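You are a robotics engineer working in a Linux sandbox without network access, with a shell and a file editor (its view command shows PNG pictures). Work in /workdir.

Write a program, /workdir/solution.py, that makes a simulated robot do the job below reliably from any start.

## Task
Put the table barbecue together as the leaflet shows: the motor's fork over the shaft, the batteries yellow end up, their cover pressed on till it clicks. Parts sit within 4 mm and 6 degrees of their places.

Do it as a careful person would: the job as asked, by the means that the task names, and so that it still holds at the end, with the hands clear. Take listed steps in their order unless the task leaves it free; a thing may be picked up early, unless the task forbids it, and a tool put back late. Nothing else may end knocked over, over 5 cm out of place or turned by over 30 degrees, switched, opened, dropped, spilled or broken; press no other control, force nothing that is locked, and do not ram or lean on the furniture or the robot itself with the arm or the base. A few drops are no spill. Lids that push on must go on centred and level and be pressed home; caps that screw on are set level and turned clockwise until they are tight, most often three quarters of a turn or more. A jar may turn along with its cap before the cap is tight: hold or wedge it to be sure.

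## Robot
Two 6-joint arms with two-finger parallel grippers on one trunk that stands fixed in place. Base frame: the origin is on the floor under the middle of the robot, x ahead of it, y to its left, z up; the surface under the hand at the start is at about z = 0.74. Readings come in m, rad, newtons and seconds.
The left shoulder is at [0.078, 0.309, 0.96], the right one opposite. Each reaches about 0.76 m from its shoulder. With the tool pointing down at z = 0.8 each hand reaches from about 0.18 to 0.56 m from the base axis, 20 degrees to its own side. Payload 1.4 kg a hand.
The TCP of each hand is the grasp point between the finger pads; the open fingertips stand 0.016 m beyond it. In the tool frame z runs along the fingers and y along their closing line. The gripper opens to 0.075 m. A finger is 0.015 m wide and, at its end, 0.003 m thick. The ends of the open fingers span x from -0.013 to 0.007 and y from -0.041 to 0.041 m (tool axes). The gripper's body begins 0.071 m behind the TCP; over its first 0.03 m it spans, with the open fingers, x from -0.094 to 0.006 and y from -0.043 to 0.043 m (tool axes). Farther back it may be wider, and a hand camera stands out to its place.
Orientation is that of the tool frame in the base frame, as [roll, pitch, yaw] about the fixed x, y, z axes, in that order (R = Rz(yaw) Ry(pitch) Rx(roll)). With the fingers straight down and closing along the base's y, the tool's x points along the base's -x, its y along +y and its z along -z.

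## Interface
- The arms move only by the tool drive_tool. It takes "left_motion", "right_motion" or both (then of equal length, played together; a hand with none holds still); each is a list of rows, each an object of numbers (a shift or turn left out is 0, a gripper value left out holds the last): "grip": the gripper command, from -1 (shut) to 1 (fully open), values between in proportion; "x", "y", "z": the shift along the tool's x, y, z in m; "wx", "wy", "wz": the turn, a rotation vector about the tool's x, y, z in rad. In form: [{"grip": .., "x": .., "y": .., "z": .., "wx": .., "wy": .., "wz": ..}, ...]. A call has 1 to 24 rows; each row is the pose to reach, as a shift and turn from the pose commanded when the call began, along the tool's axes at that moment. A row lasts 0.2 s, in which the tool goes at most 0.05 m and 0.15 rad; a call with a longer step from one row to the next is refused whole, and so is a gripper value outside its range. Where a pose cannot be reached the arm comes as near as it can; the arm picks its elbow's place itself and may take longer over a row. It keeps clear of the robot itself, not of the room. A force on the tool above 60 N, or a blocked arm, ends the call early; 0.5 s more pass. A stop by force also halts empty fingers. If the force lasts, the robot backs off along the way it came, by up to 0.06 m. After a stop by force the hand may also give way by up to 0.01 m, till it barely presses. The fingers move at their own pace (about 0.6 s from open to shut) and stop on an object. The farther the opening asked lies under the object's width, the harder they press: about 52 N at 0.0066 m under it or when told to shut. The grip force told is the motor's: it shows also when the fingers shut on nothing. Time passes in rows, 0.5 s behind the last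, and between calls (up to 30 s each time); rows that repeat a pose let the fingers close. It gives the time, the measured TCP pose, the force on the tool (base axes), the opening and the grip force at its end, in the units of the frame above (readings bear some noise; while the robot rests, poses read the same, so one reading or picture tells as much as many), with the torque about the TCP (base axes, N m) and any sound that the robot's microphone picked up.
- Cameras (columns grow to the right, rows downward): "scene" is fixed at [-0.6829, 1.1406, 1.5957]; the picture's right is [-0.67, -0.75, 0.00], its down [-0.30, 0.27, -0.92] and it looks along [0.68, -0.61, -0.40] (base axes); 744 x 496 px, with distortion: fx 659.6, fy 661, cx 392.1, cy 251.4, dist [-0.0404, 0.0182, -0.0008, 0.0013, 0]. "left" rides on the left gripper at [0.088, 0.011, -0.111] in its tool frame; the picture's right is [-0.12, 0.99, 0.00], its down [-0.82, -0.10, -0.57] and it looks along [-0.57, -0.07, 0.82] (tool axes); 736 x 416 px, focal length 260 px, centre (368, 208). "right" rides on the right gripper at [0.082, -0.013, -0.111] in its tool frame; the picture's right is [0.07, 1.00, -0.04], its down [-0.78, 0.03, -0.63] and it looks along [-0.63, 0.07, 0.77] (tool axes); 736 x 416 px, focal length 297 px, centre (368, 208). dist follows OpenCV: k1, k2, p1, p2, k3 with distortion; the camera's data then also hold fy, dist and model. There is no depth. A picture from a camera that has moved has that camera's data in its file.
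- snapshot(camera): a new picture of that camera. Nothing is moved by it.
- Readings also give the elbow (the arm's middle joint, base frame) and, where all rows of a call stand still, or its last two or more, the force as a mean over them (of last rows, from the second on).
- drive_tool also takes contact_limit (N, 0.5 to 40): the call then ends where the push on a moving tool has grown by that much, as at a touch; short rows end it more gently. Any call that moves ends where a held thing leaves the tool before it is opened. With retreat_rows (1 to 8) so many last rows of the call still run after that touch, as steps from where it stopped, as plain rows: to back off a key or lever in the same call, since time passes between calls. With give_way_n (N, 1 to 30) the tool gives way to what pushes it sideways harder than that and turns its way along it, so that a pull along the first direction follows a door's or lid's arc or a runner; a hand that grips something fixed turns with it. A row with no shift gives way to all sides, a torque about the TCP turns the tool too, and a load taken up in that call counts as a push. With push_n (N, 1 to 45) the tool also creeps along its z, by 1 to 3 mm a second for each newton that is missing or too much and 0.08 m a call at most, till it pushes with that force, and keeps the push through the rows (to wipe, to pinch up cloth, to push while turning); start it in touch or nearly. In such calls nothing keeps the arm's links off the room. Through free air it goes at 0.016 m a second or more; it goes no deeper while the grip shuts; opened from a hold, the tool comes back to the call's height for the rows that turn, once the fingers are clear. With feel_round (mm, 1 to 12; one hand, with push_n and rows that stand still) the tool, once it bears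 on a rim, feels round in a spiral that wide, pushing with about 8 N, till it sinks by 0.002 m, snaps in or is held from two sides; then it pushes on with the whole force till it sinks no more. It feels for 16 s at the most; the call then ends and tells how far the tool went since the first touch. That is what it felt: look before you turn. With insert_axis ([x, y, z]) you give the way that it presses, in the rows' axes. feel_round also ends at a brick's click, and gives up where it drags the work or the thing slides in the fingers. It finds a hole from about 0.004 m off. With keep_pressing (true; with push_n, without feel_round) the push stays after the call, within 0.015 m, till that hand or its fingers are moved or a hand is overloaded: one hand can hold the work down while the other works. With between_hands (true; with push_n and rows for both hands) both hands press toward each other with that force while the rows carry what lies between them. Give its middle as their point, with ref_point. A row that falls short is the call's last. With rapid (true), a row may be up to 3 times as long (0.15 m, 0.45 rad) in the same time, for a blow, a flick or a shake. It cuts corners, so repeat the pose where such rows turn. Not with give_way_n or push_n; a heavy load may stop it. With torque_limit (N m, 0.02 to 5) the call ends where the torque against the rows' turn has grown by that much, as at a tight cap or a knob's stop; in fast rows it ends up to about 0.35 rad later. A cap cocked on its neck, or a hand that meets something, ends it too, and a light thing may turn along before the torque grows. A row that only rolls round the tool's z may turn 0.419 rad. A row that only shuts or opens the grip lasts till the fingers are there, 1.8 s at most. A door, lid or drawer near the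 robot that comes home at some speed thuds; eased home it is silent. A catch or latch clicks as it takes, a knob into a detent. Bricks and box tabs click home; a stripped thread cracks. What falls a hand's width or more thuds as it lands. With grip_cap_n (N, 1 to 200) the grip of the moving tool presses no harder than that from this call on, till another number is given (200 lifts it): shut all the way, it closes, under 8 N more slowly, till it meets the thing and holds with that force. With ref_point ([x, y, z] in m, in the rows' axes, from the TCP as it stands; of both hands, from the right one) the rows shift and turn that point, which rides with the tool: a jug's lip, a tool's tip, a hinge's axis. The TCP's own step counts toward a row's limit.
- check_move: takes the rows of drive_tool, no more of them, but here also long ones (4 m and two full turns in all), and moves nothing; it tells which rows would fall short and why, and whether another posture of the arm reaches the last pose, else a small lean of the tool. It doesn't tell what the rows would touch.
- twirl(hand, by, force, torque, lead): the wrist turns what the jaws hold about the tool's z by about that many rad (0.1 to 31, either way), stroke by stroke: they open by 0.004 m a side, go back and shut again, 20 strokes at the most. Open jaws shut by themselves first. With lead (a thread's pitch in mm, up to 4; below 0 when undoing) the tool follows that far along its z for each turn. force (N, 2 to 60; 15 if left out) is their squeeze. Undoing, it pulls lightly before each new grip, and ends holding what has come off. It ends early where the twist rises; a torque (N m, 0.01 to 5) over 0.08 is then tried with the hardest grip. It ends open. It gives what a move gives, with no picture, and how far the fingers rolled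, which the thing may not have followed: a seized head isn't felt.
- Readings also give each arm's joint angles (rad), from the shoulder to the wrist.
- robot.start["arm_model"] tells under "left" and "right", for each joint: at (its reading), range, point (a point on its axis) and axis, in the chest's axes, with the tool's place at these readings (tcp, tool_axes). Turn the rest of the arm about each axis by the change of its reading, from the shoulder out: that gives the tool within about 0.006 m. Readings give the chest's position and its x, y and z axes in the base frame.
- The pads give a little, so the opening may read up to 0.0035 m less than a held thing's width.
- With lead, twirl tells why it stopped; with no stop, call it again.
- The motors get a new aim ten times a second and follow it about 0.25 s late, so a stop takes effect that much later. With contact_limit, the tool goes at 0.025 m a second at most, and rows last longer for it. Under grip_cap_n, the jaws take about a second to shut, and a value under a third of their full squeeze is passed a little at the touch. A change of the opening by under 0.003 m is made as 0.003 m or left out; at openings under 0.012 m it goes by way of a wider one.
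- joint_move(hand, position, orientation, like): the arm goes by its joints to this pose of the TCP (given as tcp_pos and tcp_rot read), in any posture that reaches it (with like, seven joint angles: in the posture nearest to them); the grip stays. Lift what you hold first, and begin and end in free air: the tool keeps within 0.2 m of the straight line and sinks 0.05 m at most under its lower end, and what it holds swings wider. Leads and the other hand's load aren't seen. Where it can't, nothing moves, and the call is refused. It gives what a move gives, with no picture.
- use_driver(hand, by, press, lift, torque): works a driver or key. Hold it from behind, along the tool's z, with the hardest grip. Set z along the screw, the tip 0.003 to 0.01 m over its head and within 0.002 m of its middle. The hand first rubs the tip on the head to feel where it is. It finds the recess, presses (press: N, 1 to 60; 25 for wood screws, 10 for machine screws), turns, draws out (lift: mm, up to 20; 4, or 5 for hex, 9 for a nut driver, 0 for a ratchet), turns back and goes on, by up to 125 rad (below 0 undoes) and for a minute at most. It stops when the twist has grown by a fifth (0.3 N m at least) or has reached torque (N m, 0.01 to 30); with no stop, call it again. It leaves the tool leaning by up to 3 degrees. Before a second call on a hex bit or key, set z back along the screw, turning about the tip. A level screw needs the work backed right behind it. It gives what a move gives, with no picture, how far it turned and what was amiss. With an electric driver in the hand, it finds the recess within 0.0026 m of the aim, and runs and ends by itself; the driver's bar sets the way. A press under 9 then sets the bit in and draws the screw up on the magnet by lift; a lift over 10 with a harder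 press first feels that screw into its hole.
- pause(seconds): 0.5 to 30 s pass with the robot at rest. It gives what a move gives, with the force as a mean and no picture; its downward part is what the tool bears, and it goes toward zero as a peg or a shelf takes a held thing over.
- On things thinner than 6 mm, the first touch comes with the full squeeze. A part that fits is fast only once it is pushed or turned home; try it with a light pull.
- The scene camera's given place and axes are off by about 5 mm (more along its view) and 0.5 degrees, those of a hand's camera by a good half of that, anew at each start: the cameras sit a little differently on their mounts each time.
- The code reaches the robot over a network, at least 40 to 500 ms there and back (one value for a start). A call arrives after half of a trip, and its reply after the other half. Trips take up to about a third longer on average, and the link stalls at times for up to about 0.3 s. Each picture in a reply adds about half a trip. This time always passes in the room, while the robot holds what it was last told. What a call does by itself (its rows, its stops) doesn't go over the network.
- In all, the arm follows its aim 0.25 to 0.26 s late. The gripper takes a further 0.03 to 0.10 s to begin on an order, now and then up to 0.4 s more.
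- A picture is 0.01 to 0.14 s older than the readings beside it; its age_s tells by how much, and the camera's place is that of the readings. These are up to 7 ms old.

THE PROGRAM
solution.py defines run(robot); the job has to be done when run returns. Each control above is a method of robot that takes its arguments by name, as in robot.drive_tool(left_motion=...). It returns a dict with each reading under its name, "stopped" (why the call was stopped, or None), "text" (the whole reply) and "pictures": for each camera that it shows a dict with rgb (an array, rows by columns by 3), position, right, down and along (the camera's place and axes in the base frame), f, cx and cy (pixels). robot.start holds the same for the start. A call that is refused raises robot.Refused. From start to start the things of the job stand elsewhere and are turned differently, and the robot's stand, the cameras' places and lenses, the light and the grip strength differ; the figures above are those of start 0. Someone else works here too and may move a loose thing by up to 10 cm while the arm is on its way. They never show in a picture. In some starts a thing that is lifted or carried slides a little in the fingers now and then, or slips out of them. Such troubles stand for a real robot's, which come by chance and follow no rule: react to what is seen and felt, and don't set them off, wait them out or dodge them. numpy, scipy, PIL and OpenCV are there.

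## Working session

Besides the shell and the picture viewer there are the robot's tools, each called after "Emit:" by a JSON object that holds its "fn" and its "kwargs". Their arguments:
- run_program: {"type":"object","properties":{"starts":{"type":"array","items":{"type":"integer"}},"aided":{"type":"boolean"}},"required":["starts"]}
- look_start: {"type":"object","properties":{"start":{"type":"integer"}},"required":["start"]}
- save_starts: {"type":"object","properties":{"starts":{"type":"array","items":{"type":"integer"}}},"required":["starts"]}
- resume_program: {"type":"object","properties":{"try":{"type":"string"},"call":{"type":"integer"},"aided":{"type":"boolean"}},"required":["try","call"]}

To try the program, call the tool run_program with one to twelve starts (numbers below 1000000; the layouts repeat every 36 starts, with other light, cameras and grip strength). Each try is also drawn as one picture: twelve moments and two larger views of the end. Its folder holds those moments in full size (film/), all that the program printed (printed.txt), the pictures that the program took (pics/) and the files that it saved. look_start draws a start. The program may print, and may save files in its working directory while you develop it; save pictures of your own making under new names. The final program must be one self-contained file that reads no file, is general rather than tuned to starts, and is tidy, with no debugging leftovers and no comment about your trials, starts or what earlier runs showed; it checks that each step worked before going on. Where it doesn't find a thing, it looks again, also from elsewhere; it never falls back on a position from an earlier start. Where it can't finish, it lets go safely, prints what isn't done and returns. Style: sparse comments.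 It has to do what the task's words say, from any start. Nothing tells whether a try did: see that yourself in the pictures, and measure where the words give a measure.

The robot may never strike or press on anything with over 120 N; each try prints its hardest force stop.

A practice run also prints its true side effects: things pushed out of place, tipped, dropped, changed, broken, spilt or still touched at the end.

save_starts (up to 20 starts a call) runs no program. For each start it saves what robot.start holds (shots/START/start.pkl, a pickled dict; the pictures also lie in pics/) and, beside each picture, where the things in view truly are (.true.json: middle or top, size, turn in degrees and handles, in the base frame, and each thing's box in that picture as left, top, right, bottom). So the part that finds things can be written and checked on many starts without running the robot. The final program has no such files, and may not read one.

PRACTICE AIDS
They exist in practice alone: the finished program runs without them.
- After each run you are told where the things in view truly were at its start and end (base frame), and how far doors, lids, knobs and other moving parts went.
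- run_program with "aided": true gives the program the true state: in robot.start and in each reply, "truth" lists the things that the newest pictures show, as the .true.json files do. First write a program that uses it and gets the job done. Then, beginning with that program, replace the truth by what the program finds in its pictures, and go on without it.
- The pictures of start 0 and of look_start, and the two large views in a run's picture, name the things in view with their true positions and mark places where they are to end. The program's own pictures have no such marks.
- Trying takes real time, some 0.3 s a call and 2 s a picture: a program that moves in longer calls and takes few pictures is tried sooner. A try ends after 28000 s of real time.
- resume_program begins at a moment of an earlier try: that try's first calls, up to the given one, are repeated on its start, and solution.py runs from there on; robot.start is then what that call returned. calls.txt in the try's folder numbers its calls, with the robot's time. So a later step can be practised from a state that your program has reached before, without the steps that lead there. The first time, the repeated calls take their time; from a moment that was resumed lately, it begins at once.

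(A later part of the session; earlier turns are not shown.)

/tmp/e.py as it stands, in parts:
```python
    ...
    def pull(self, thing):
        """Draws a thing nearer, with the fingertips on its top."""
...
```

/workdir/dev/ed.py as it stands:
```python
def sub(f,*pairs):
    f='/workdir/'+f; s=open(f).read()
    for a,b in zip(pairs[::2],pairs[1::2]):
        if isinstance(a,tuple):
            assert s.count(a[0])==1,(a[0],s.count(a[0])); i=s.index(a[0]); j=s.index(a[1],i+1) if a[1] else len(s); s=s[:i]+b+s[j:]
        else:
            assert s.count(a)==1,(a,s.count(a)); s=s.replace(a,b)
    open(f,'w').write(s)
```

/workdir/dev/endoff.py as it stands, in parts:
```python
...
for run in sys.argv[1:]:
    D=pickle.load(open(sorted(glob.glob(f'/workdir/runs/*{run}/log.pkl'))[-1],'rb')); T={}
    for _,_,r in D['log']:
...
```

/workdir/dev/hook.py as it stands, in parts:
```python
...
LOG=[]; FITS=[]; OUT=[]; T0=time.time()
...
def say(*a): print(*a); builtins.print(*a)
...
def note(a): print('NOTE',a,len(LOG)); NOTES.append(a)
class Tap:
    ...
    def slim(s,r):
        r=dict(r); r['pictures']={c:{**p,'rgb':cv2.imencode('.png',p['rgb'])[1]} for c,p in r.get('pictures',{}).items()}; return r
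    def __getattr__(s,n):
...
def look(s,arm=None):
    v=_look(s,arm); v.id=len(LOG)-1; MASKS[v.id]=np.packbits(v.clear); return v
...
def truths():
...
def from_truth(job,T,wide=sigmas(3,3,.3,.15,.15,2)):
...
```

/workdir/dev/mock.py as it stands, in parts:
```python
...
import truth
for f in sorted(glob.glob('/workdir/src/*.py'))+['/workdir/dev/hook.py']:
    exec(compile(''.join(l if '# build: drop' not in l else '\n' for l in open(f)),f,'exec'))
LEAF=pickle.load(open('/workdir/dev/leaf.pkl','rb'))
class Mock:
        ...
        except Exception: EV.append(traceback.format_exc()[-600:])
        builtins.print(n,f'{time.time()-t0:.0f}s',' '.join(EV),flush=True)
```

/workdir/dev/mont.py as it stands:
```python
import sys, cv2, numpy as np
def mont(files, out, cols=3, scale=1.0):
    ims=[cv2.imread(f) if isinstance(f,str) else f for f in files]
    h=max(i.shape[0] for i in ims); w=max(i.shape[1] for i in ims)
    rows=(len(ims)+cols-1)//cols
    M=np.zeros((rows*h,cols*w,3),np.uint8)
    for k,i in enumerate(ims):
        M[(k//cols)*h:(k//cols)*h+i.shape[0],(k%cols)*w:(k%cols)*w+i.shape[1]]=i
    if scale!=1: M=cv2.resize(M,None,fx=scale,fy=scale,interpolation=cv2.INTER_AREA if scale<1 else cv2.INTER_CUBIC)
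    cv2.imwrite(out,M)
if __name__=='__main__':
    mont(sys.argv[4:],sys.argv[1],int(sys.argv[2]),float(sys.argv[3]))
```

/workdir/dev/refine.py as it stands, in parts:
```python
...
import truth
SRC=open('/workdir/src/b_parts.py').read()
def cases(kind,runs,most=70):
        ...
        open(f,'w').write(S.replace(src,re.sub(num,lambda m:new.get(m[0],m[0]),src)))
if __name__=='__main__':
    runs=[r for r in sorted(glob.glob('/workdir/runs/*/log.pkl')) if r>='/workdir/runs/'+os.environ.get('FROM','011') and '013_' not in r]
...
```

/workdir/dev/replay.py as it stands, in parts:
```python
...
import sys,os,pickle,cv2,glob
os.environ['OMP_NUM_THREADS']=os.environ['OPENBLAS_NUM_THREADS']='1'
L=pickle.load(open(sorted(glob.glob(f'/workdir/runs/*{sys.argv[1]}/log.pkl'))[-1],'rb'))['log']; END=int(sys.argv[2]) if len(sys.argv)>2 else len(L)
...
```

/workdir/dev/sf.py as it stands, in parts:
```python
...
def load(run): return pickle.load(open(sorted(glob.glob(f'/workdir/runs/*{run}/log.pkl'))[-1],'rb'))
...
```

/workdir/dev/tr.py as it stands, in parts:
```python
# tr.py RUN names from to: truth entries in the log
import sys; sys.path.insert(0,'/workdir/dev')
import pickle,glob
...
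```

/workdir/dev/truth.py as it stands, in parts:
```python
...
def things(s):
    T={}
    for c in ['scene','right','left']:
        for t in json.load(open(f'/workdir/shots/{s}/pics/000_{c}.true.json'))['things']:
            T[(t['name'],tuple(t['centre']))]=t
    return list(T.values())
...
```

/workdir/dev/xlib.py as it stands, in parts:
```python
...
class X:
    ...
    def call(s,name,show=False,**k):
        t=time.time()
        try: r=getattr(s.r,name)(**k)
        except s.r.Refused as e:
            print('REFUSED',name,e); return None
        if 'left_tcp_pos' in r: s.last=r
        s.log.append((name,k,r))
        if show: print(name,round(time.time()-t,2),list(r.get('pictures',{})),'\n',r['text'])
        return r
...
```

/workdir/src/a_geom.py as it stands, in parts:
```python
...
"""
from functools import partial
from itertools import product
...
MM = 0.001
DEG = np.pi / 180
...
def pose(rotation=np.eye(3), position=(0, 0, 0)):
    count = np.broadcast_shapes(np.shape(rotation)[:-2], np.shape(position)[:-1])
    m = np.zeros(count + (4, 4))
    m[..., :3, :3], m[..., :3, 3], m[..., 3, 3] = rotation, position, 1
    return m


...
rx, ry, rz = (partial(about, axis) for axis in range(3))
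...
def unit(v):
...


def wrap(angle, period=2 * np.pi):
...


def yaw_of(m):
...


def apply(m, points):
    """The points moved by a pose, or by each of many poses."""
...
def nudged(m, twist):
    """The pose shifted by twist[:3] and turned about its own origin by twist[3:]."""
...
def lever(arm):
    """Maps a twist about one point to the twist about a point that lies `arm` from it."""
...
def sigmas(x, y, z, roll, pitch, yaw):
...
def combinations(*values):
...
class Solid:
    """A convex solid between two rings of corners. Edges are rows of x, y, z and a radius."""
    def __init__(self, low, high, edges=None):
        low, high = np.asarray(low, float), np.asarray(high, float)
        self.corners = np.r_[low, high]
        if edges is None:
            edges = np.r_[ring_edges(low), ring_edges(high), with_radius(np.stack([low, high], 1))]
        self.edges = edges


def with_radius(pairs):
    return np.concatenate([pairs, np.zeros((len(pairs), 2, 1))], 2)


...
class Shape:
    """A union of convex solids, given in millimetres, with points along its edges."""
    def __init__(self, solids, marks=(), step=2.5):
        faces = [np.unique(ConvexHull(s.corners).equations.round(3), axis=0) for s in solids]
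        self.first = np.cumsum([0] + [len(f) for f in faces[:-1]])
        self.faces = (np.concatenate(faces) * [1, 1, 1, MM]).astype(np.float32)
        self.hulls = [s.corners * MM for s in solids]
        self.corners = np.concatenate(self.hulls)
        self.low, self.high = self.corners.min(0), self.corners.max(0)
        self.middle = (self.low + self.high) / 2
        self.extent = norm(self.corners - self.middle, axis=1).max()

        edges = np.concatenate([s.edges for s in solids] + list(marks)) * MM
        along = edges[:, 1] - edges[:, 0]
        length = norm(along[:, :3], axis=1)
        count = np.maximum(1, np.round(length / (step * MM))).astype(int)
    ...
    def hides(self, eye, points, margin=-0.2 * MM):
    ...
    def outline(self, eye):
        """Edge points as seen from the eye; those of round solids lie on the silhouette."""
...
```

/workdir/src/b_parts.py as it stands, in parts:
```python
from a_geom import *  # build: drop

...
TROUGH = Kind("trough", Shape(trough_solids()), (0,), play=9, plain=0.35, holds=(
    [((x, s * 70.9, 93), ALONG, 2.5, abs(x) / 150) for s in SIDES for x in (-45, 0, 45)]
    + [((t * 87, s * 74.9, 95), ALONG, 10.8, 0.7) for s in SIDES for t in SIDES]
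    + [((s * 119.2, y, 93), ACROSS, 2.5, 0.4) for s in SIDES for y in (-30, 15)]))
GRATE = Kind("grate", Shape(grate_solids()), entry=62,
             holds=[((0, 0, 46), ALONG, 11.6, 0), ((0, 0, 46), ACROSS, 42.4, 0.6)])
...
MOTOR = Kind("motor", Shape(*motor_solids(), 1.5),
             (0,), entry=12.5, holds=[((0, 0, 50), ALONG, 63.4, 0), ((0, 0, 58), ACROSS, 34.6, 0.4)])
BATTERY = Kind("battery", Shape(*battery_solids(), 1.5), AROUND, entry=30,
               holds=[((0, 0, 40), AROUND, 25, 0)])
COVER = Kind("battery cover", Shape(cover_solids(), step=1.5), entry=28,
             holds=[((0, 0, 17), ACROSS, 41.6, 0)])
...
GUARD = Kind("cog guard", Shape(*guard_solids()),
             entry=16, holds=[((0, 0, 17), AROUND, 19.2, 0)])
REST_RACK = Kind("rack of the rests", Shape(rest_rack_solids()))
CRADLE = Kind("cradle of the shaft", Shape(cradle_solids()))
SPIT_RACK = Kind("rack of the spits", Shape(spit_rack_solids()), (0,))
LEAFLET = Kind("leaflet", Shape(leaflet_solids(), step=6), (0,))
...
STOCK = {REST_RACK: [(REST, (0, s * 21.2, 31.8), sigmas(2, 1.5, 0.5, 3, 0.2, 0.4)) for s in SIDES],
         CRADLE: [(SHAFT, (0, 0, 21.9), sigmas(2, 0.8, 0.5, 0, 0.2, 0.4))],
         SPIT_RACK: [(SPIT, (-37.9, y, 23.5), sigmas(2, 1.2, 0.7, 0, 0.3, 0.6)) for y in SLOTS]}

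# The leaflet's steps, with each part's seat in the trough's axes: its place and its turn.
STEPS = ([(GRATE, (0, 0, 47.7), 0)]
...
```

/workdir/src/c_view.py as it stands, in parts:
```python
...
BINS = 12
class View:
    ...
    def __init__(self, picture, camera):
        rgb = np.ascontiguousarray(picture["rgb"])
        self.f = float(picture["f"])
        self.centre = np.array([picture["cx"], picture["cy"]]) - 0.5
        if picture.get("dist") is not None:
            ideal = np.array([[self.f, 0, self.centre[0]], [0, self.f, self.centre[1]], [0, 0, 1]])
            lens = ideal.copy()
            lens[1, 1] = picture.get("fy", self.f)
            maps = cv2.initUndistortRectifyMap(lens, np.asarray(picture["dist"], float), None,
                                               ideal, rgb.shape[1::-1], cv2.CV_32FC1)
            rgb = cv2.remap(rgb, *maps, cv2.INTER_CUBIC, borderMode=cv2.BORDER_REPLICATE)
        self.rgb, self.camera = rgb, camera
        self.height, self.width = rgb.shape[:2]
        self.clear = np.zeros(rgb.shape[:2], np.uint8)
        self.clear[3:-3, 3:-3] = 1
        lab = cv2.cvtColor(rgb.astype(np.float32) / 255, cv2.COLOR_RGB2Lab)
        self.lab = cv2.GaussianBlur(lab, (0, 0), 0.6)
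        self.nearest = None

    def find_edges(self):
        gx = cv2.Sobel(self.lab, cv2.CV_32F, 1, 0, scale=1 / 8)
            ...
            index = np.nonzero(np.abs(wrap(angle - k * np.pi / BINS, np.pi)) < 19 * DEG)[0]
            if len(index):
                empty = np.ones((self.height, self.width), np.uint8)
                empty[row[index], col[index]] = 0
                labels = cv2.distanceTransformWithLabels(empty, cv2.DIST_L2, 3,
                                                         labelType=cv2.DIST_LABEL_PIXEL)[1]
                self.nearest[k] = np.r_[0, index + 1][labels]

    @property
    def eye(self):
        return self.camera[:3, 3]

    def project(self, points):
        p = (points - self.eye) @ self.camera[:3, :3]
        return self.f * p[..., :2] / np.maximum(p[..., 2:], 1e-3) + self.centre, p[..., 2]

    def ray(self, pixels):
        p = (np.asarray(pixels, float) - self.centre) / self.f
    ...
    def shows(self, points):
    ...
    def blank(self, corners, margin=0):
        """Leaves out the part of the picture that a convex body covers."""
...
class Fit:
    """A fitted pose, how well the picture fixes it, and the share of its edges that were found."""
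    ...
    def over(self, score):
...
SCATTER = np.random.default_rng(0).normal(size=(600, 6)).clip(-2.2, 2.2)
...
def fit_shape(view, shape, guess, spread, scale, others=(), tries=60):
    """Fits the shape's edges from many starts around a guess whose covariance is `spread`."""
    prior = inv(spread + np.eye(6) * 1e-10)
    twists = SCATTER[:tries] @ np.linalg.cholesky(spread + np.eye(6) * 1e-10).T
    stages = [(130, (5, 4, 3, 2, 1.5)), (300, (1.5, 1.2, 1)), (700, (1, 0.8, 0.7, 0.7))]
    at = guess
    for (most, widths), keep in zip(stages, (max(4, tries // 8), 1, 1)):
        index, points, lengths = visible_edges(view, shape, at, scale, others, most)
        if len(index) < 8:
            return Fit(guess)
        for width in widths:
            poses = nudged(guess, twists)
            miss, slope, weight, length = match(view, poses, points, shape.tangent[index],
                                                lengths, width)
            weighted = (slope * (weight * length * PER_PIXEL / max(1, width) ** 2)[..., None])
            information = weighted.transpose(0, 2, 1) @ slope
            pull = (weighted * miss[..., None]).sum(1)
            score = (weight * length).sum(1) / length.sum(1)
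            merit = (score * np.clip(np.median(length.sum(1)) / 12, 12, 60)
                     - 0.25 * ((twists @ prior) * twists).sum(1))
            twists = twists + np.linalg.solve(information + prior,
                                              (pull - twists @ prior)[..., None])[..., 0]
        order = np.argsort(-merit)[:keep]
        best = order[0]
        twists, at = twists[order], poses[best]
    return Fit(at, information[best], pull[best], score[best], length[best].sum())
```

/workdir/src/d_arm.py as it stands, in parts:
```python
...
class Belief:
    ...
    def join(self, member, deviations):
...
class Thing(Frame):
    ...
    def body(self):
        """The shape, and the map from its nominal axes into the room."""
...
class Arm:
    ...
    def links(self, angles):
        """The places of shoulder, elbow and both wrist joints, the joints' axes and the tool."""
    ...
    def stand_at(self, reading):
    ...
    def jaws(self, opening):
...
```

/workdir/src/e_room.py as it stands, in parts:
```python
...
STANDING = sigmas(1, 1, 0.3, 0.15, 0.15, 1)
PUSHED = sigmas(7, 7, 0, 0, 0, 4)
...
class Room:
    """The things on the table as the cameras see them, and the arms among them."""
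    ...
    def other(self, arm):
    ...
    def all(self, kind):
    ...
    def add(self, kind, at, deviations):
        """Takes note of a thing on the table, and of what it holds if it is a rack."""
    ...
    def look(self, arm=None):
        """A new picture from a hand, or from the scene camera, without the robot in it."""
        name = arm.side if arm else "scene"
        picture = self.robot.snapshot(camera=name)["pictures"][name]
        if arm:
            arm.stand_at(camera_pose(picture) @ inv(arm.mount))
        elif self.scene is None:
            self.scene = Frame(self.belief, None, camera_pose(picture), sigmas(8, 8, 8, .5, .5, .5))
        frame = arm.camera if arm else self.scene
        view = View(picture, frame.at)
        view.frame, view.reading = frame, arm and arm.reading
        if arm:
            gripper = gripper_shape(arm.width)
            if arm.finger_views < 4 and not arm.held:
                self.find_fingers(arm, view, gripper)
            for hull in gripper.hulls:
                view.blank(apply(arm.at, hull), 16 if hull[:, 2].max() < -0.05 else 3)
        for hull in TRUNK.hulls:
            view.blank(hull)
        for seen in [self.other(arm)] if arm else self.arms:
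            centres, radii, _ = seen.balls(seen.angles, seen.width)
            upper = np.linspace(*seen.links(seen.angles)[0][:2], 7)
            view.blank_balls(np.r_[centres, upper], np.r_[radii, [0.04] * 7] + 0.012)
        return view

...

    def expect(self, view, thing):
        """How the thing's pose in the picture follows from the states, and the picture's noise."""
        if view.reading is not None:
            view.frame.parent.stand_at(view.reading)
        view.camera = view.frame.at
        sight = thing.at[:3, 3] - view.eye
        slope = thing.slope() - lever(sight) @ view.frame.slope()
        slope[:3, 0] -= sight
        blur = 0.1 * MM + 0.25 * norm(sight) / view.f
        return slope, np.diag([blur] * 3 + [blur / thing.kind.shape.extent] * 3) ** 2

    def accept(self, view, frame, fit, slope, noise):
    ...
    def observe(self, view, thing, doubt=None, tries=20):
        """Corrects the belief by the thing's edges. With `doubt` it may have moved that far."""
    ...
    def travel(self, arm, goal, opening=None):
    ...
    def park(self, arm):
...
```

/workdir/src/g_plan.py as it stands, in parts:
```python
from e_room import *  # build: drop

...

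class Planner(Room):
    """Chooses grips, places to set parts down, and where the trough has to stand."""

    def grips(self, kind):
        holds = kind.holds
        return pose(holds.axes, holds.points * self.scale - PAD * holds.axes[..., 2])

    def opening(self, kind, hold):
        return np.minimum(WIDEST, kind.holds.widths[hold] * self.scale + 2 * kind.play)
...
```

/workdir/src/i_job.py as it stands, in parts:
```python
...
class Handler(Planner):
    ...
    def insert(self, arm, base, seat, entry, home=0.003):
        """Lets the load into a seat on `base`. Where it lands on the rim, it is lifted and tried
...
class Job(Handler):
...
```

View /workdir/view/a.png

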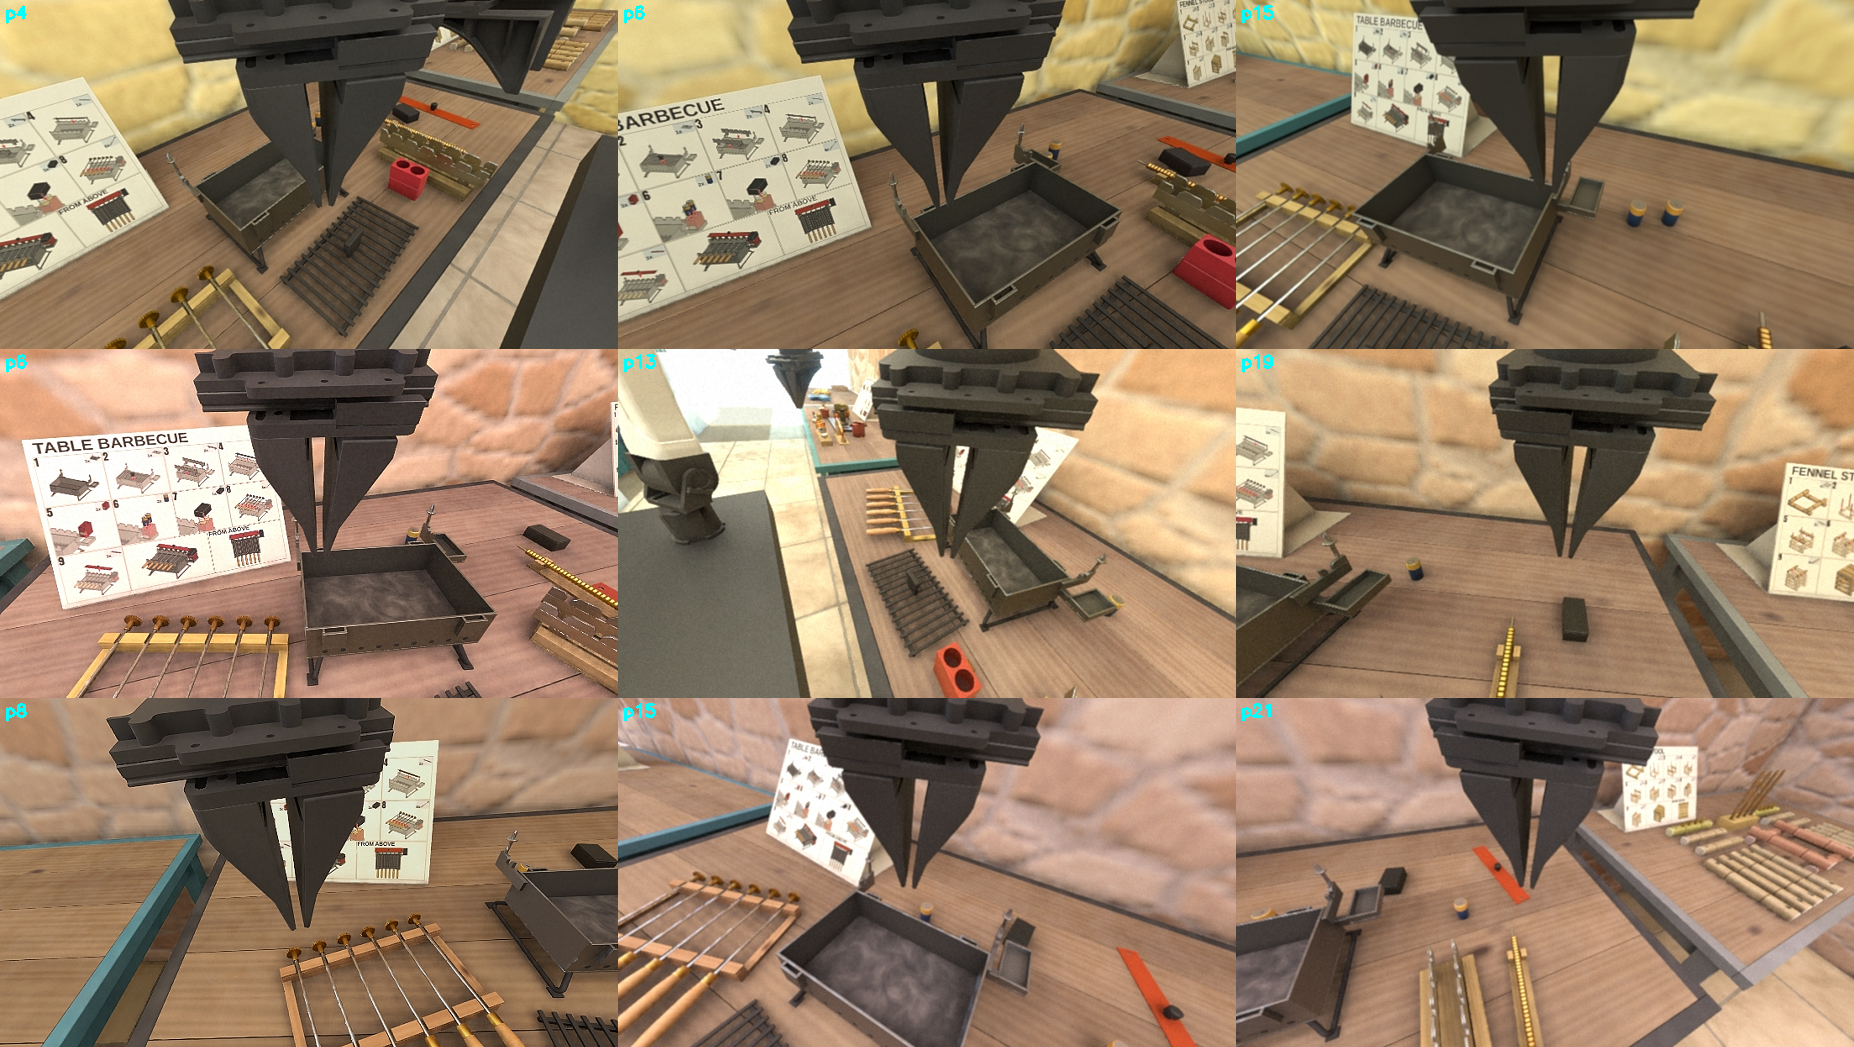

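```bash
cd /workdir && python - <<'E'
import sys; sys.path.insert(0,'dev')
from ed import sub
sub('src/a_geom.py',
'from functools import partial','from functools import cache, partial',
'''        self.edges = edges

''','''        self.edges = edges

    def moved(self, offset):
        return Solid(*np.split(self.corners + offset, 2), self.edges + [*offset, 0])

''',
'''        self.hulls = [s.corners * MM for s in solids]
''','''        self.solids, self.hulls = solids, [s.corners * MM for s in solids]
''')
sub('src/c_view.py',
'''        self.nearest = None

''','''        self.nearest = self.hints = None

''',
'''    @property
    def eye(self):''','''    def find_hints(self):
        """For each direction, at half size: how much nearer an edge is than is usual thereabouts."""
        if self.nearest is None:
            self.find_edges()
        pixels = np.dstack(np.meshgrid(np.arange(0, self.width, 2), np.arange(0, self.height, 2)))
        hints = []
        for found in self.nearest[:, ::2, ::2]:
            near = self.strength[found] * np.exp(-((self.edge[found] - pixels) ** 2).sum(2) / 18)
            hints.append(near - cv2.GaussianBlur(near, (0, 0), 8))
        self.hints = np.float32(hints)

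    @property
    def eye(self):''',
'''    return Fit(at, information[best], pull[best], score[best], length[best].sum())
''','''    return Fit(at, information[best], pull[best], score[best], length[best].sum())


ASPECTS = unit(np.array([p for p in product(range(-2, 3), repeat=3) if 2 in np.abs(p)]))


@cache
def sketch(shape, aspect):
    """A few edge points and their directions, spread evenly over the shape as seen from one side."""
    eye = shape.middle + 0.45 * ASPECTS[aspect]
    points = shape.outline(eye)
    lengths = shape.length * norm(np.cross(shape.tangent, ASPECTS[aspect]), axis=1)
    along = np.cumsum(lengths * ~shape.hides(eye, points))
    index = np.searchsorted(along, along[-1] * (np.arange(48) + 0.5) / 48)
    return np.float32(points[index].T), np.float32(shape.tangent[index].T)


def sweep(view, unexplained, shape, poses, scale):
    """For a great many poses: how much speaks for each, and the share of it that is in sight."""
    if view.hints is None:
        view.find_hints()
    middles = apply(poses, shape.middle[None] * scale)[:, 0]
    pixels, depth = view.project(middles)
    inside = np.nonzero((depth > 0.1) & (np.abs(pixels - view.centre) < view.centre + 20).all(1))[0]
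    seen = np.float32(inv(view.camera) @ poses[inside])[:, :3]
    aspects = (((view.eye - middles[inside])[:, None] @ poses[inside, :3, :3])[:, 0] @ ASPECTS.T).argmax(1)
    result = np.zeros((2, len(poses)))
    for aspect in np.unique(aspects):
        points, tangents = sketch(shape, aspect)
        group = np.nonzero(aspects == aspect)[0]
        for some in np.array_split(group, len(group) // 2000 + 1):
            axes = seen[some, :, :3].reshape(-1, 3)
            p = (axes @ (points * np.float32(scale))).reshape(len(some), 3, -1) + seen[some, :, 3:]
            t = (axes @ tangents).reshape(p.shape)
            flat = p[:, :2] / np.maximum(p[:, 2:], 0.01)
            along = t[:, :2] - flat * t[:, 2:]
            direction = np.rint(np.arctan2(along[:, 0], -along[:, 1]) * (BINS / np.pi)).astype(int)
            row, col = view.index(view.f * flat.mT + np.float32(view.centre))
            counts = unexplained[row, col]
            hints = view.hints[direction % BINS, row // 2, col // 2]
            result[:, inside[some]] = (hints * counts).mean(1), counts.mean(1)
    return result
''')
sub('src/b_parts.py',
'''# The leaflet's steps,''','''STOCKED = {rack: Shape(rack.shape.solids + [solid.moved(place) for part, place, _ in stock
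                                             for solid in part.shape.solids], step=5)
           for rack, stock in STOCK.items()}

# The leaflet's steps,''')
sub('src/g_plan.py','from e_room import','from f_find import','class Planner(Room)','class Planner(Finder)')
E
cat > src/f_find.py <<'E'
from e_room import *  # build: drop


# ---------------------------------------------------------------- finding things

KIT = (TROUGH, SPIT_RACK, GRATE, REST_RACK, LEAFLET, MOTOR, GUARD, CRADLE, COVER, BATTERY, BATTERY)
NEAR_VIEW, FAR_VIEW = (0.0, 0.1, -0.1), (0.62, -0.75, -0.15)
ROUND = ((-0.7, NEAR_VIEW), (-0.35, FAR_VIEW), (-0.15, NEAR_VIEW), (0.3, FAR_VIEW), (0.5, NEAR_VIEW))


def distinct(poses, merits, shape, count):
    """The best of the poses, leaving out those that are much like a better one."""
    poses, chosen = poses[np.argsort(-merits)[:4000]], []
    while len(poses) and len(chosen) < count:
        chosen.append(poses[0])
        poses = poses[norm(poses[:, :3, 3] - poses[0, :3, 3], axis=1)
                      + shape.extent * norm(poses[:, :3, :3] - poses[0, :3, :3], axis=(1, 2)) > 0.022]
    return np.array(chosen)


class Finder(Room):
    """Searches pictures for things whose places are not known."""

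    def look_round(self, aside=0.0):
        """Pictures of the whole table, from both hands and the scene camera."""
        views = []
        for arm in self.arms:
            self.park(self.other(arm))
            arm.jaws(0.004)
            for swing, posture in ROUND:
                angles = np.array([np.sign(arm.foot[1]) * (swing + aside), *posture, 0, 0])
                self.travel(arm, arm.links(angles)[2])
                views.append(self.look(arm))
            self.park(arm)
        return views + [self.look()]

    def unexplained(self, view):
        """The part of a picture that shows neither the robot nor a known thing."""
        clear = view.clear.copy()
        for thing in self.things:
            for hull in thing.kind.shape.hulls:
                view.blank(apply(thing.body[1], hull), 1)
        clear, view.clear = view.clear, clear
        return clear

    def upright_poses(self, kind, rises=(0,)):
        step = np.clip(kind.shape.extent / 8, 0.006, 0.014)
        period = 2 * np.pi / len(kind.turns)
        x, y = combinations(np.arange(0.15, 1, step), np.arange(-0.95, 0.95, step))
        near = np.hypot(x - 0.06, np.abs(y) - 0.3) < 0.85
        spot, z, yaw = combinations(np.nonzero(near)[0], self.level + np.array(rises), np.linspace(
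            0, period, int(period * kind.shape.extent / step / 1.3) + 1, endpoint=False))
        return pose(rz(yaw), np.c_[x[spot], y[spot], z])

    def candidates(self, views, shape, poses, count):
        """The poses that the edges in the pictures speak for most, each brought to its best."""
        masks = [self.unexplained(self.restored(view)) for view in views]

        def merits(poses):
            total, sight = sum(sweep(view, mask, shape, poses.reshape(-1, 4, 4), self.scale)
                               for view, mask in zip(views, masks))
            return (total / np.sqrt(sight + 0.7)).reshape(poses.shape[:-2])

        poses = distinct(poses, merits(poses), shape, 12 * count)
        for size in (0.004, 0.002):
            steps = SCATTER[:30] * [size, size, 0, 0, 0, size / shape.extent]
            trials = nudged(poses[:, None], steps)
            poses = trials[np.arange(len(poses)), merits(trials).argmax(1)]
        self.merits = merits  # dev
        return distinct(poses, merits(poses), shape, count)

    def trial_fit(self, view, shape, at, doubt, tries):
        """Fits a shape near a supposed pose, without believing anything yet."""
        slope = self.table.slope() - lever(at[:3, 3] - self.restored(view).eye) @ view.frame.slope()
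        slope[:3, 0] -= at[:3, 3] - view.eye
        spread = slope @ self.belief.spread @ slope.T + np.diag(doubt ** 2)
        return fit_shape(view, shape, at, spread, self.scale, [t.body for t in self.things], tries)

    def find(self, views, shape, poses, doubt):
        """The pose that is borne out best by all pictures, and the share of its edges found."""
        results = []
        for at in self.candidates(views, shape, poses, 8):
            corners = apply(at, shape.probes * self.scale)
            sizes = [view.shows(corners).mean() * view.f / norm(at[:3, 3] - view.eye) for view in views]
            fits = [self.trial_fit(views[k], shape, at, doubt, 20) for k in np.argsort(sizes)[-5:]]
            weights = np.sqrt([fit.length for fit in fits])
            results.append((weights @ [fit.score for fit in fits] / (weights.sum() + 6), at))
        self.results = results  # dev
        return max(results, key=lambda result: result[0])

    def find_trough(self, views):
        """The arms' faults are not known yet, so each picture is searched by itself."""
        poses, best = self.upright_poses(TROUGH, (-0.03, 0, 0.03)), []
        for view in views:
            for at in self.candidates([view], TROUGH.shape, poses, 4):
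                fit = self.trial_fit(view, TROUGH.shape, at, PUSHED, 150)
                best.append((fit.score * fit.length / (fit.length + 500), view, fit))
        _, view, fit = max(best, key=lambda one: one[0])
        self.results = best  # dev
        if fit.over(TROUGH.plain):
            at = pose(rz(yaw_of(fit.at)), (*fit.at[:2, 3], self.level))
            trough = self.add(TROUGH, at, STANDING + 8 * PUSHED)
            self.accept(view, trough, fit, *self.expect(view, trough))
            self.confirm(views, trough, 300)

    def confirm(self, views, thing, tries):
        corners = apply(thing.body[1], thing.kind.shape.probes)
        shares = np.array([self.restored(view).shows(corners).mean() for view in views])
        for k in np.argsort(-shares)[:(shares > 0.4).sum()]:
            self.observe(views[k], thing, tries=tries)
E
python - <<'E'
import sys; sys.path.insert(0,'/workdir/dev')
from ed import sub
sub('src/e_room.py',
'''    def expect(self, view, thing):
        """How the thing's pose in the picture follows from the states, and the picture's noise."""
        if view.reading is not None:
            view.frame.parent.stand_at(view.reading)
        view.camera = view.frame.at
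        sight = thing.at[:3, 3] - view.eye
''','''    def restored(self, view):
        """The view, with its camera placed by all that is known now."""
        if view.reading is not None:
            view.frame.parent.stand_at(view.reading)
        view.camera = view.frame.at
        return view

    def expect(self, view, thing):
        """How the thing's pose in the picture follows from the states, and the picture's noise."""
        self.restored(view)
        sight = thing.at[:3, 3] - view.eye
''')
E
cat > dev/ft.py <<'E'
# ft.py RUN...: runs the finder on the survey pictures of logged runs
import sys,time,glob,pickle,builtins,traceback,os
os.environ['OMP_NUM_THREADS']=os.environ['OPENBLAS_NUM_THREADS']='1'
sys.path.insert(0,'/workdir/dev')
import truth
for f in sorted(glob.glob('/workdir/src/*.py'))+['/workdir/dev/hook.py']:
    exec(compile(''.join(l if '# build: drop' not in l else '\n' for l in open(f)),f,'exec'))
LEAF=pickle.load(open('/workdir/dev/leaf.pkl','rb'))
def fat(r): return {**r,'pictures':{c:{**p,'rgb':cv2.imdecode(p['rgb'],1)} for c,p in r['pictures'].items()}}
def survey_of(run):
    f=sorted(glob.glob(f'/workdir/runs/*{run}/log.pkl'))[-1]; L=pickle.load(open(f,'rb'))['log']; n=int(f.split('start')[-1].split('/')[0])
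    class R:
        start=fat(L[0][2])
        def snapshot(s,camera): return s.next
    r=R(); job=Job(r); V=[]; LOG.clear()
    for i,(name,k,rep) in enumerate(L):
        LOG.append(L[i])
        if name=='snapshot':
            r.next=fat(rep); arm={a.side:a for a in job.arms}.get(k['camera']); V.append(job.look(arm))
            if arm is None: break
        elif 'left_tcp_pos' in rep:
            for a in job.arms: a.note(rep)
    T=truths()
    if not T:
        for t in truth.things(n%36): T.setdefault(t['name'].split()[-1],[]).append(t)
    T['leaflet']=LEAF[n%36]; true=Room(r); from_truth(true,T)
    return job,V,true
def err(kind,at,true):
    return min((norm(apply(at@m,kind.shape.corners)-apply(t.at,kind.shape.corners),axis=1).max()/MM for t in true.all(kind) for m in kind.turns),default=-1)
if __name__=='__main__':
  for run in sys.argv[1:]:
    job,V,true=survey_of(run); t0=time.time()
    job.find_trough(V); say(run,f'{time.time()-t0:.0f}s',' '.join(f'{s:.2f}:{wrap(yaw_of(f.at)-yaw_of(true.things[0].at))/DEG:.0f}' for s,v,f in sorted(job.results,key=lambda x:-x[0])[:9]),f'err {err(TROUGH,job.things[0].at,true):.0f}')
    for kind in KIT[1:]:
        t0=time.time(); s,at=job.find(V,STOCKED.get(kind,kind.shape),job.upright_poses(kind),sigmas(2,2,0,0,0,2))
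        R=[(s,err(kind,a,true),job.merits(a[None])[0]) for s,a in job.results]; lim=60 if kind is LEAFLET else 22
        good=[(k,x) for k,x in enumerate(R) if x[1]<lim]; bad=[x for x in R if x[1]>=lim]
        t=job.add(kind,at,STANDING+PUSHED); job.confirm(V,t,40)
        say(f'  {kind.name[-8:]:8s} {time.time()-t0:.0f}s err {err(kind,t.at,true):.0f}','good',' '.join(f'#{k}:{x[0]:.2f}/{x[2]:.2f}' for k,x in good[:2]),'bad',f'{max(x[0] for x in bad):.2f}/{max(x[2] for x in bad):.2f}' if bad else '')
    say(f'  scale {job.scale:.3f} {true.scale:.3f} level {job.level:.3f} {true.level:.3f}')
E
python dev/ft.py 018_start8 > /tmp/o1 2>&1 & python dev/ft.py 018_start5; wait; cat /tmp/o1
```

```text
018_start5 17s 0.50:-0 0.50:-0 0.46:-0 0.46:-0 0.45:-3 0.43:-0 0.41:-3 0.41:-3 0.40:-3 err 7
  he spits 7s err 14 good #0:0.59/0.58 bad 0.59/0.53
  grate    2s err 10 good #0:0.41/0.48 bad 0.26/0.34
  he rests 2s err 9 good #1:0.46/0.36 bad 0.36/0.37
  leaflet  7s err 33 good #0:0.68/0.68 #1:0.71/0.49 bad 0.47/0.40
  motor    13s err 11 good #0:0.68/0.90 #2:0.30/0.40 bad 0.61/0.78
  og guard 2s err 11 good #0:0.70/0.71 bad 0.47/0.62
  he shaft 2s err 13 good #0:0.54/0.58 #4:0.54/0.48 bad 0.38/0.53
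  ry cover 7s err 13 good #0:0.61/1.25 #3:0.48/0.54 bad 0.34/0.76
  battery  1s err 11 good #0:0.53/1.19 #1:0.58/0.96 bad 0.20/0.34
  battery  1s err 14 good #0:0.53/1.18 #1:0.19/0.38 bad 0.20/0.35
  scale 0.982 0.978 level 0.745 0.745
018_start8 17s 0.53:2 0.48:-0 0.48:-0 0.47:-0 0.44:2 0.43:2 0.41:2 0.40:-1 0.40:2 err 8
  he spits 6s err 6 good #0:0.61/0.53 #4:0.56/0.36 bad 0.61/0.40
  grate    2s err 10 good #0:0.45/0.48 bad 0.41/0.35
  he rests 2s err 10 good #0:0.40/0.47 #1:0.40/0.41 bad 0.30/0.40
  leaflet  6s err 64 good  bad 0.71/0.69
  motor    12s err 9 good #0:0.69/0.88 bad 0.59/0.72
  og guard 2s err 11 good #0:0.75/1.11 #2:0.74/0.77 bad 0.55/0.81
  he shaft 2s err 10 good #0:0.45/0.50 #1:0.45/0.38 bad 0.29/0.38
  ry cover 6s err 10 good #0:0.58/1.13 bad 0.31/0.49
  battery  1s err 10 good #0:0.56/1.40 #1:0.57/1.16 bad 0.23/0.42
  battery  1s err 10 good #0:0.56/1.37 #1:0.58/0.40 bad 0.31/0.40
  scale 0.978 0.978 level 0.749 0.750
```

```bash
cd /workdir && python - <<'E'
import sys; sys.path.insert(0,'/workdir/dev')
from ed import sub
sub('src/f_find.py',
'''            results.append((weights @ [fit.score for fit in fits] / (weights.sum() + 6), at))
''','''            shares = weights * [fit.score for fit in fits]
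            results.append((shares.sum() / (weights.sum() + 6), fits[shares.argmax()].at))
''',
'''        step = np.clip(kind.shape.extent / 8, 0.006, 0.014)''','''        step = np.clip(kind.shape.extent / 6, 0.006, 0.014)''')
sub('dev/ft.py',
'''        t=job.add(kind,at,STANDING+PUSHED); job.confirm(V,t,40)
        say(f'  {kind.name[-8:]:8s} {time.time()-t0:.0f}s err {err(kind,t.at,true):.0f}','good',' '.join(f'#{k}:{x[0]:.2f}/{x[2]:.2f}' for k,x in good[:2]),'bad',f'{max(x[0] for x in bad):.2f}/{max(x[2] for x in bad):.2f}' if bad else '')
    say(f'  scale {job.scale:.3f} {true.scale:.3f} level {job.level:.3f} {true.level:.3f}')''',
'''        t=job.add(kind,pose(rz(yaw_of(at)),(*at[:2,3],job.level)),STANDING+PUSHED); job.confirm(V,t,40)
        o.append(f'{kind.name[-5:]} e{err(kind,t.at,true):.0f} '+(f'#{good[0][0]} {max(x[0] for k,x in good)*100:.0f}/{good[0][1][2]*100:.0f}' if good else 'NONE')+(f' v {max(x[0] for x in bad)*100:.0f}/{max(x[2] for x in bad)*100:.0f}' if bad else ''))
    say('  '+' | '.join(o),f'scale {job.scale/true.scale:.3f} level {job.level-true.level:.3f}')''',
'''    for kind in KIT[1:]:''','''    o=[]
    for kind in KIT[1:]:''','lim=60','lim=90','[:9]','[:5]')
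E
python dev/ft.py 018_start0 018_start7 015_start1 015_start2 015_start14 > /tmp/o1 2>&1 & python dev/ft.py 015_start26 014_start11 014_start19 014_start25 014_start33; wait; cat /tmp/o1
```

```text
015_start26 18s 0.63:3 0.58:2 0.57:3 0.53:5 0.52:5 err 7
  spits e5 #0 62/52 v 49/42 | grate e7 #2 46/29 v 18/29 | rests e8 #0 44/46 v 39/35 | aflet e63 #0 60/43 v 52/44 | motor e76 #1 47/40 v 51/40 | guard e11 #4 72/64 v 44/69 | shaft e609 NONE v 29/48 | cover e8 #0 61/120 v 26/54 | ttery e7 #0 69/138 v 18/23 | ttery e7 #0 68/138 v 19/27 scale 1.007 level -0.001
014_start11 18s 0.53:-3 0.53:-3 0.53:-3 0.48:3 0.47:-2 err 10
  spits e10 #0 62/78 v 50/60 | grate e9 #0 47/58 v 32/36 | rests e9 #0 42/48 v 36/38 | aflet e32 #0 57/49 v 49/45 | motor e8 #0 68/99 v 66/89 | guard e9 #0 76/95 v 63/67 | shaft e8 #2 48/53 v 38/57 | cover e9 #0 59/137 v 29/66 | ttery e9 #0 64/120 v 22/39 | ttery e9 #0 44/83 v 22/35 scale 1.000 level 0.006
014_start19 19s 0.53:3 0.53:3 0.51:2 0.50:2 0.50:2 err 6
  spits e6 #0 61/68 v 47/54 | grate e6 #3 48/45 v 20/32 | rests e6 #0 44/60 v 39/46 | aflet e82 #0 75/64 v 40/43 | motor e7 #0 71/88 v 62/83 | guard e7 #0 76/88 v 42/68 | shaft e650 NONE v 40/62 | cover e7 #0 57/140 v 26/63 | ttery e8 #0 61/134 v 25/34 | ttery e7 #0 59/115 v 25/34 scale 0.994 level 0.006
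014_start25 18s 0.57:-0 0.54:0 0.53:-0 0.52:-0 0.50:1 err 10
  spits e9 #0 60/55 v 48/41 | grate e505 NONE v 22/27 | rests e9 #0 46/36 v 36/33 | aflet e50 #2 53/34 v 34/42 | motor e9 #0 67/66 v 63/64 | guard e10 #0 74/126 v 53/84 | shaft e704 NONE v 28/64 | cover e9 #0 65/126 v 33/52 | ttery e10 #0 61/127 v 19/37 | ttery e10 #0 58/109 v 20/37 scale 1.000 level 0.009
014_start33 17s 0.55:1 0.50:0 0.44:1 0.44:1 0.44:0 err 7
  spits e7 #0 54/49 v 46/38 | grate e4 #0 47/38 v 23/32 | rests e6 #0 46/40 v 32/35 | aflet e63 #0 78/61 v 48/47 | motor e5 #0 61/59 v 59/50 | guard e8 #0 69/123 v 52/83 | shaft e689 NONE v 40/59 | cover e7 #0 58/130 v 30/76 | ttery e6 #0 58/123 v 29/33 | ttery e7 #0 51/93 v 22/31 scale 1.004 level -0.001
```

```bash
cd /workdir && for p in "0 spit.rest" "0 spit.\[" "5 cog" "7 spit.rest"; do set -- $p; grep -m1 -B5 "  end $2" runs/018_start$1/out.txt | cut -c1-110; done
```

```text
  lowered [-0.8  0.7  0.9 -0.   0.4 -0. ]
     fit 158 pic 143 trough 0.67/1443 d [-0.2 -0.  -0.2  0.  -0.  -0.1] scale 0.9839
     fit 159 pic 143 trough 0.69/1391 d [-0.3 -0.2 -0.2  0.  -0.  -0.1] scale 0.9839
     fit 160 pic 143 spit rest 0.63/886 d [-0.8 -0.4 -1.1 -0.2  0.4  0. ] scale 0.9839
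     fit 161 pic 143 spit rest 0.71/902 d [-2.4  2.8 -0.9  4.9  3.   0. ] scale 0.9839
  end spit rest [ 0.1 -2.7  0.1 -5.6 -0.2 -0. ] rest [0.466, -0.328, 0.776] 1 t3 | rest [0.485, -0.115, 0.853]
  lowered [ 3.7  0.8  1.1  0.3 -1.7 -0.1]
     fit 358 pic 355 trough 0.54/2042 d [ 0.8  1.  -0.5 -0.   0.   0.1] scale 0.9844
     fit 359 pic 355 trough 0.55/2033 d [ 0.9  1.  -0.5 -0.   0.   0.1] scale 0.9844
     fit 360 pic 355 spit 0.61/650 d [ 0.1  1.6 -1.5 -2.9 -1.5  0.1] scale 0.9844
     fit 361 pic 355 spit 0.67/555 d [-0.   1.  -6.1  0.5  0.2 -0.2] scale 0.9844
  end spit [ 2.8  1.2 -4.7  0.3 -1.2 -0.2] spit [0.473, 0.387, 0.763] -99 t9 | spit [0.466, 0.343, 0.763] -99 
  lowered [9.5 0.6 0.7 0.4 0.  0.4]
     fit 497 pic 491 trough 0.60/757 d [-4.1 -0.2 -0.3 -0.1  0.1  0.2] scale 0.9778
     fit 498 pic 491 trough 0.61/760 d [-4.9 -0.3  0.1 -0.  -0.   0.1] scale 0.9778
     fit 499 pic 491 cog guard 0.65/879 d [ 2.   1.5 -0.8 -0.6 -0.9 -0.2] scale 0.9778
     fit 500 pic 491 cog guard 0.67/872 d [ 2.9  1.1 -1.8 -1.  -1.3 -0.1] scale 0.9778
  end cog guard [ 8.  -0.3  0.1  1.3  0.8  0. ] guard [0.457, -0.083, 0.905] 14 t0
  lowered [-0.6  0.3  1.1  0.   0.1 -0.2]
     fit 142 pic 110 trough 0.64/1600 d [-0.9  1.9 -0.5  0.1  0.1  0.2] scale 1.0258
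     fit 143 pic 110 trough 0.64/1648 d [-0.6  2.3 -1.  -0.1 -0.2 -0.1] scale 1.0258
     fit 144 pic 110 spit rest 0.52/973 d [-0.7  0.3 -0.8 -0.   0.5  0. ] scale 1.0257
     fit 145 pic 110 spit rest 0.60/978 d [-1.   3.6 -0.7  5.1  0.9 -0.1] scale 1.0257
  end spit rest [ 0.  -3.2  0.4 -5.  -0.3 -0.3] rest [0.385, -0.421, 0.774] 7 t3 | rest [0.454, -0.108, 0.855]
```

```bash
cd /workdir && python dev/sf.py 018_start0 3 0 f160 f161 f360 f361 @018_start5 f497 f499; grep -B24 "  end cog" runs/018_start5/out.txt | cut -c1-110 | head -20
```

```text
     fit 486 pic 476 trough 0.69/921 d [ 0.6  0.5  0.5  0.1 -0.   0.2] scale 0.9778
     fit 487 pic 476 cog guard 0.61/1072 d [ 0.5 -0.3 -0.4 -0.3 -0.1 -0. ] scale 0.9778
     fit 488 pic 476 cog guard 0.62/1063 d [ 0.9 -0.5 -0.7 -0.5 -0.2  0. ] scale 0.9778
  over [-0. -0.] [ 0.31  0.34 28.34  0.2  -0.22 -0.06] miss [-0.15 -0.3   0.67 -0.24  0.17 -0.06] [0.3 0.1 0.5
     fit 489 pic 478 trough 0.70/984 d [ 0.   0.3 -0.1  0.  -0.   0.1] scale 0.9778
     fit 490 pic 478 trough 0.69/983 d [ 0.1  0.3 -0.1  0.   0.   0.1] scale 0.9778
     fit 491 pic 478 cog guard 0.62/1066 d [ 0.4 -0.2 -0.3 -0.1 -0.1  0. ] scale 0.9778
     fit 492 pic 478 cog guard 0.62/1057 d [ 0.8 -0.4 -0.6 -0.3 -0.2  0. ] scale 0.9778
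  over [-0. -0.] [ 0.8   0.39 21.    0.28 -0.16 -0.13] miss [-0.66 -0.42 -1.69 -0.32  0.1  -0.13] [ 3.5  2.4 -
  over [-0. -0.] [-0.23  0.78 18.68  0.13 -0.17  0.13] miss [ 0.46 -0.63  0.02 -0.16  0.13  0.13] [1.4 0.1 0.5
  down 14 [ 0.27 -0.54 -0.08 -0.16  0.13  0.13] [4.6 3.1 0. ]
  down 10 [ 0.09 -0.65 -0.97 -0.14  0.26  0.12] [3.3 1.8 0.2]
  down 6 [ 0.3  -0.16  0.13 -0.23  0.04  0.31] [ 0.2 -0.7 -1.2]
  down 2 [-0.39 -0.18  0.83 -0.23  0.04  0.31] [-0.3 -0.4  0. ]
  down -1 [ 0.62 -0.38  1.58 -0.14 -0.02  0.34] [-0.4 -2.3 -0.6]
     fit 493 pic 486 trough 0.57/990 d [ 0.3  0.1  0.2  0.1  0.  -0. ] scale 0.9778
     fit 494 pic 486 trough 0.64/790 d [10.   2.2  0.1 -0.1 -0.   0.1] scale 0.9778
     fit 495 pic 486 cog guard 0.63/1054 d [ 0.1  0.  -0.1 -0.2 -0.1  0.1] scale 0.9778
     fit 496 pic 486 cog guard 0.63/1054 d [ 0.1  0.  -0.2 -0.3 -0.1  0.1] scale 0.9778
  lowered [9.5 0.6 0.7 0.4 0.  0.4]
```

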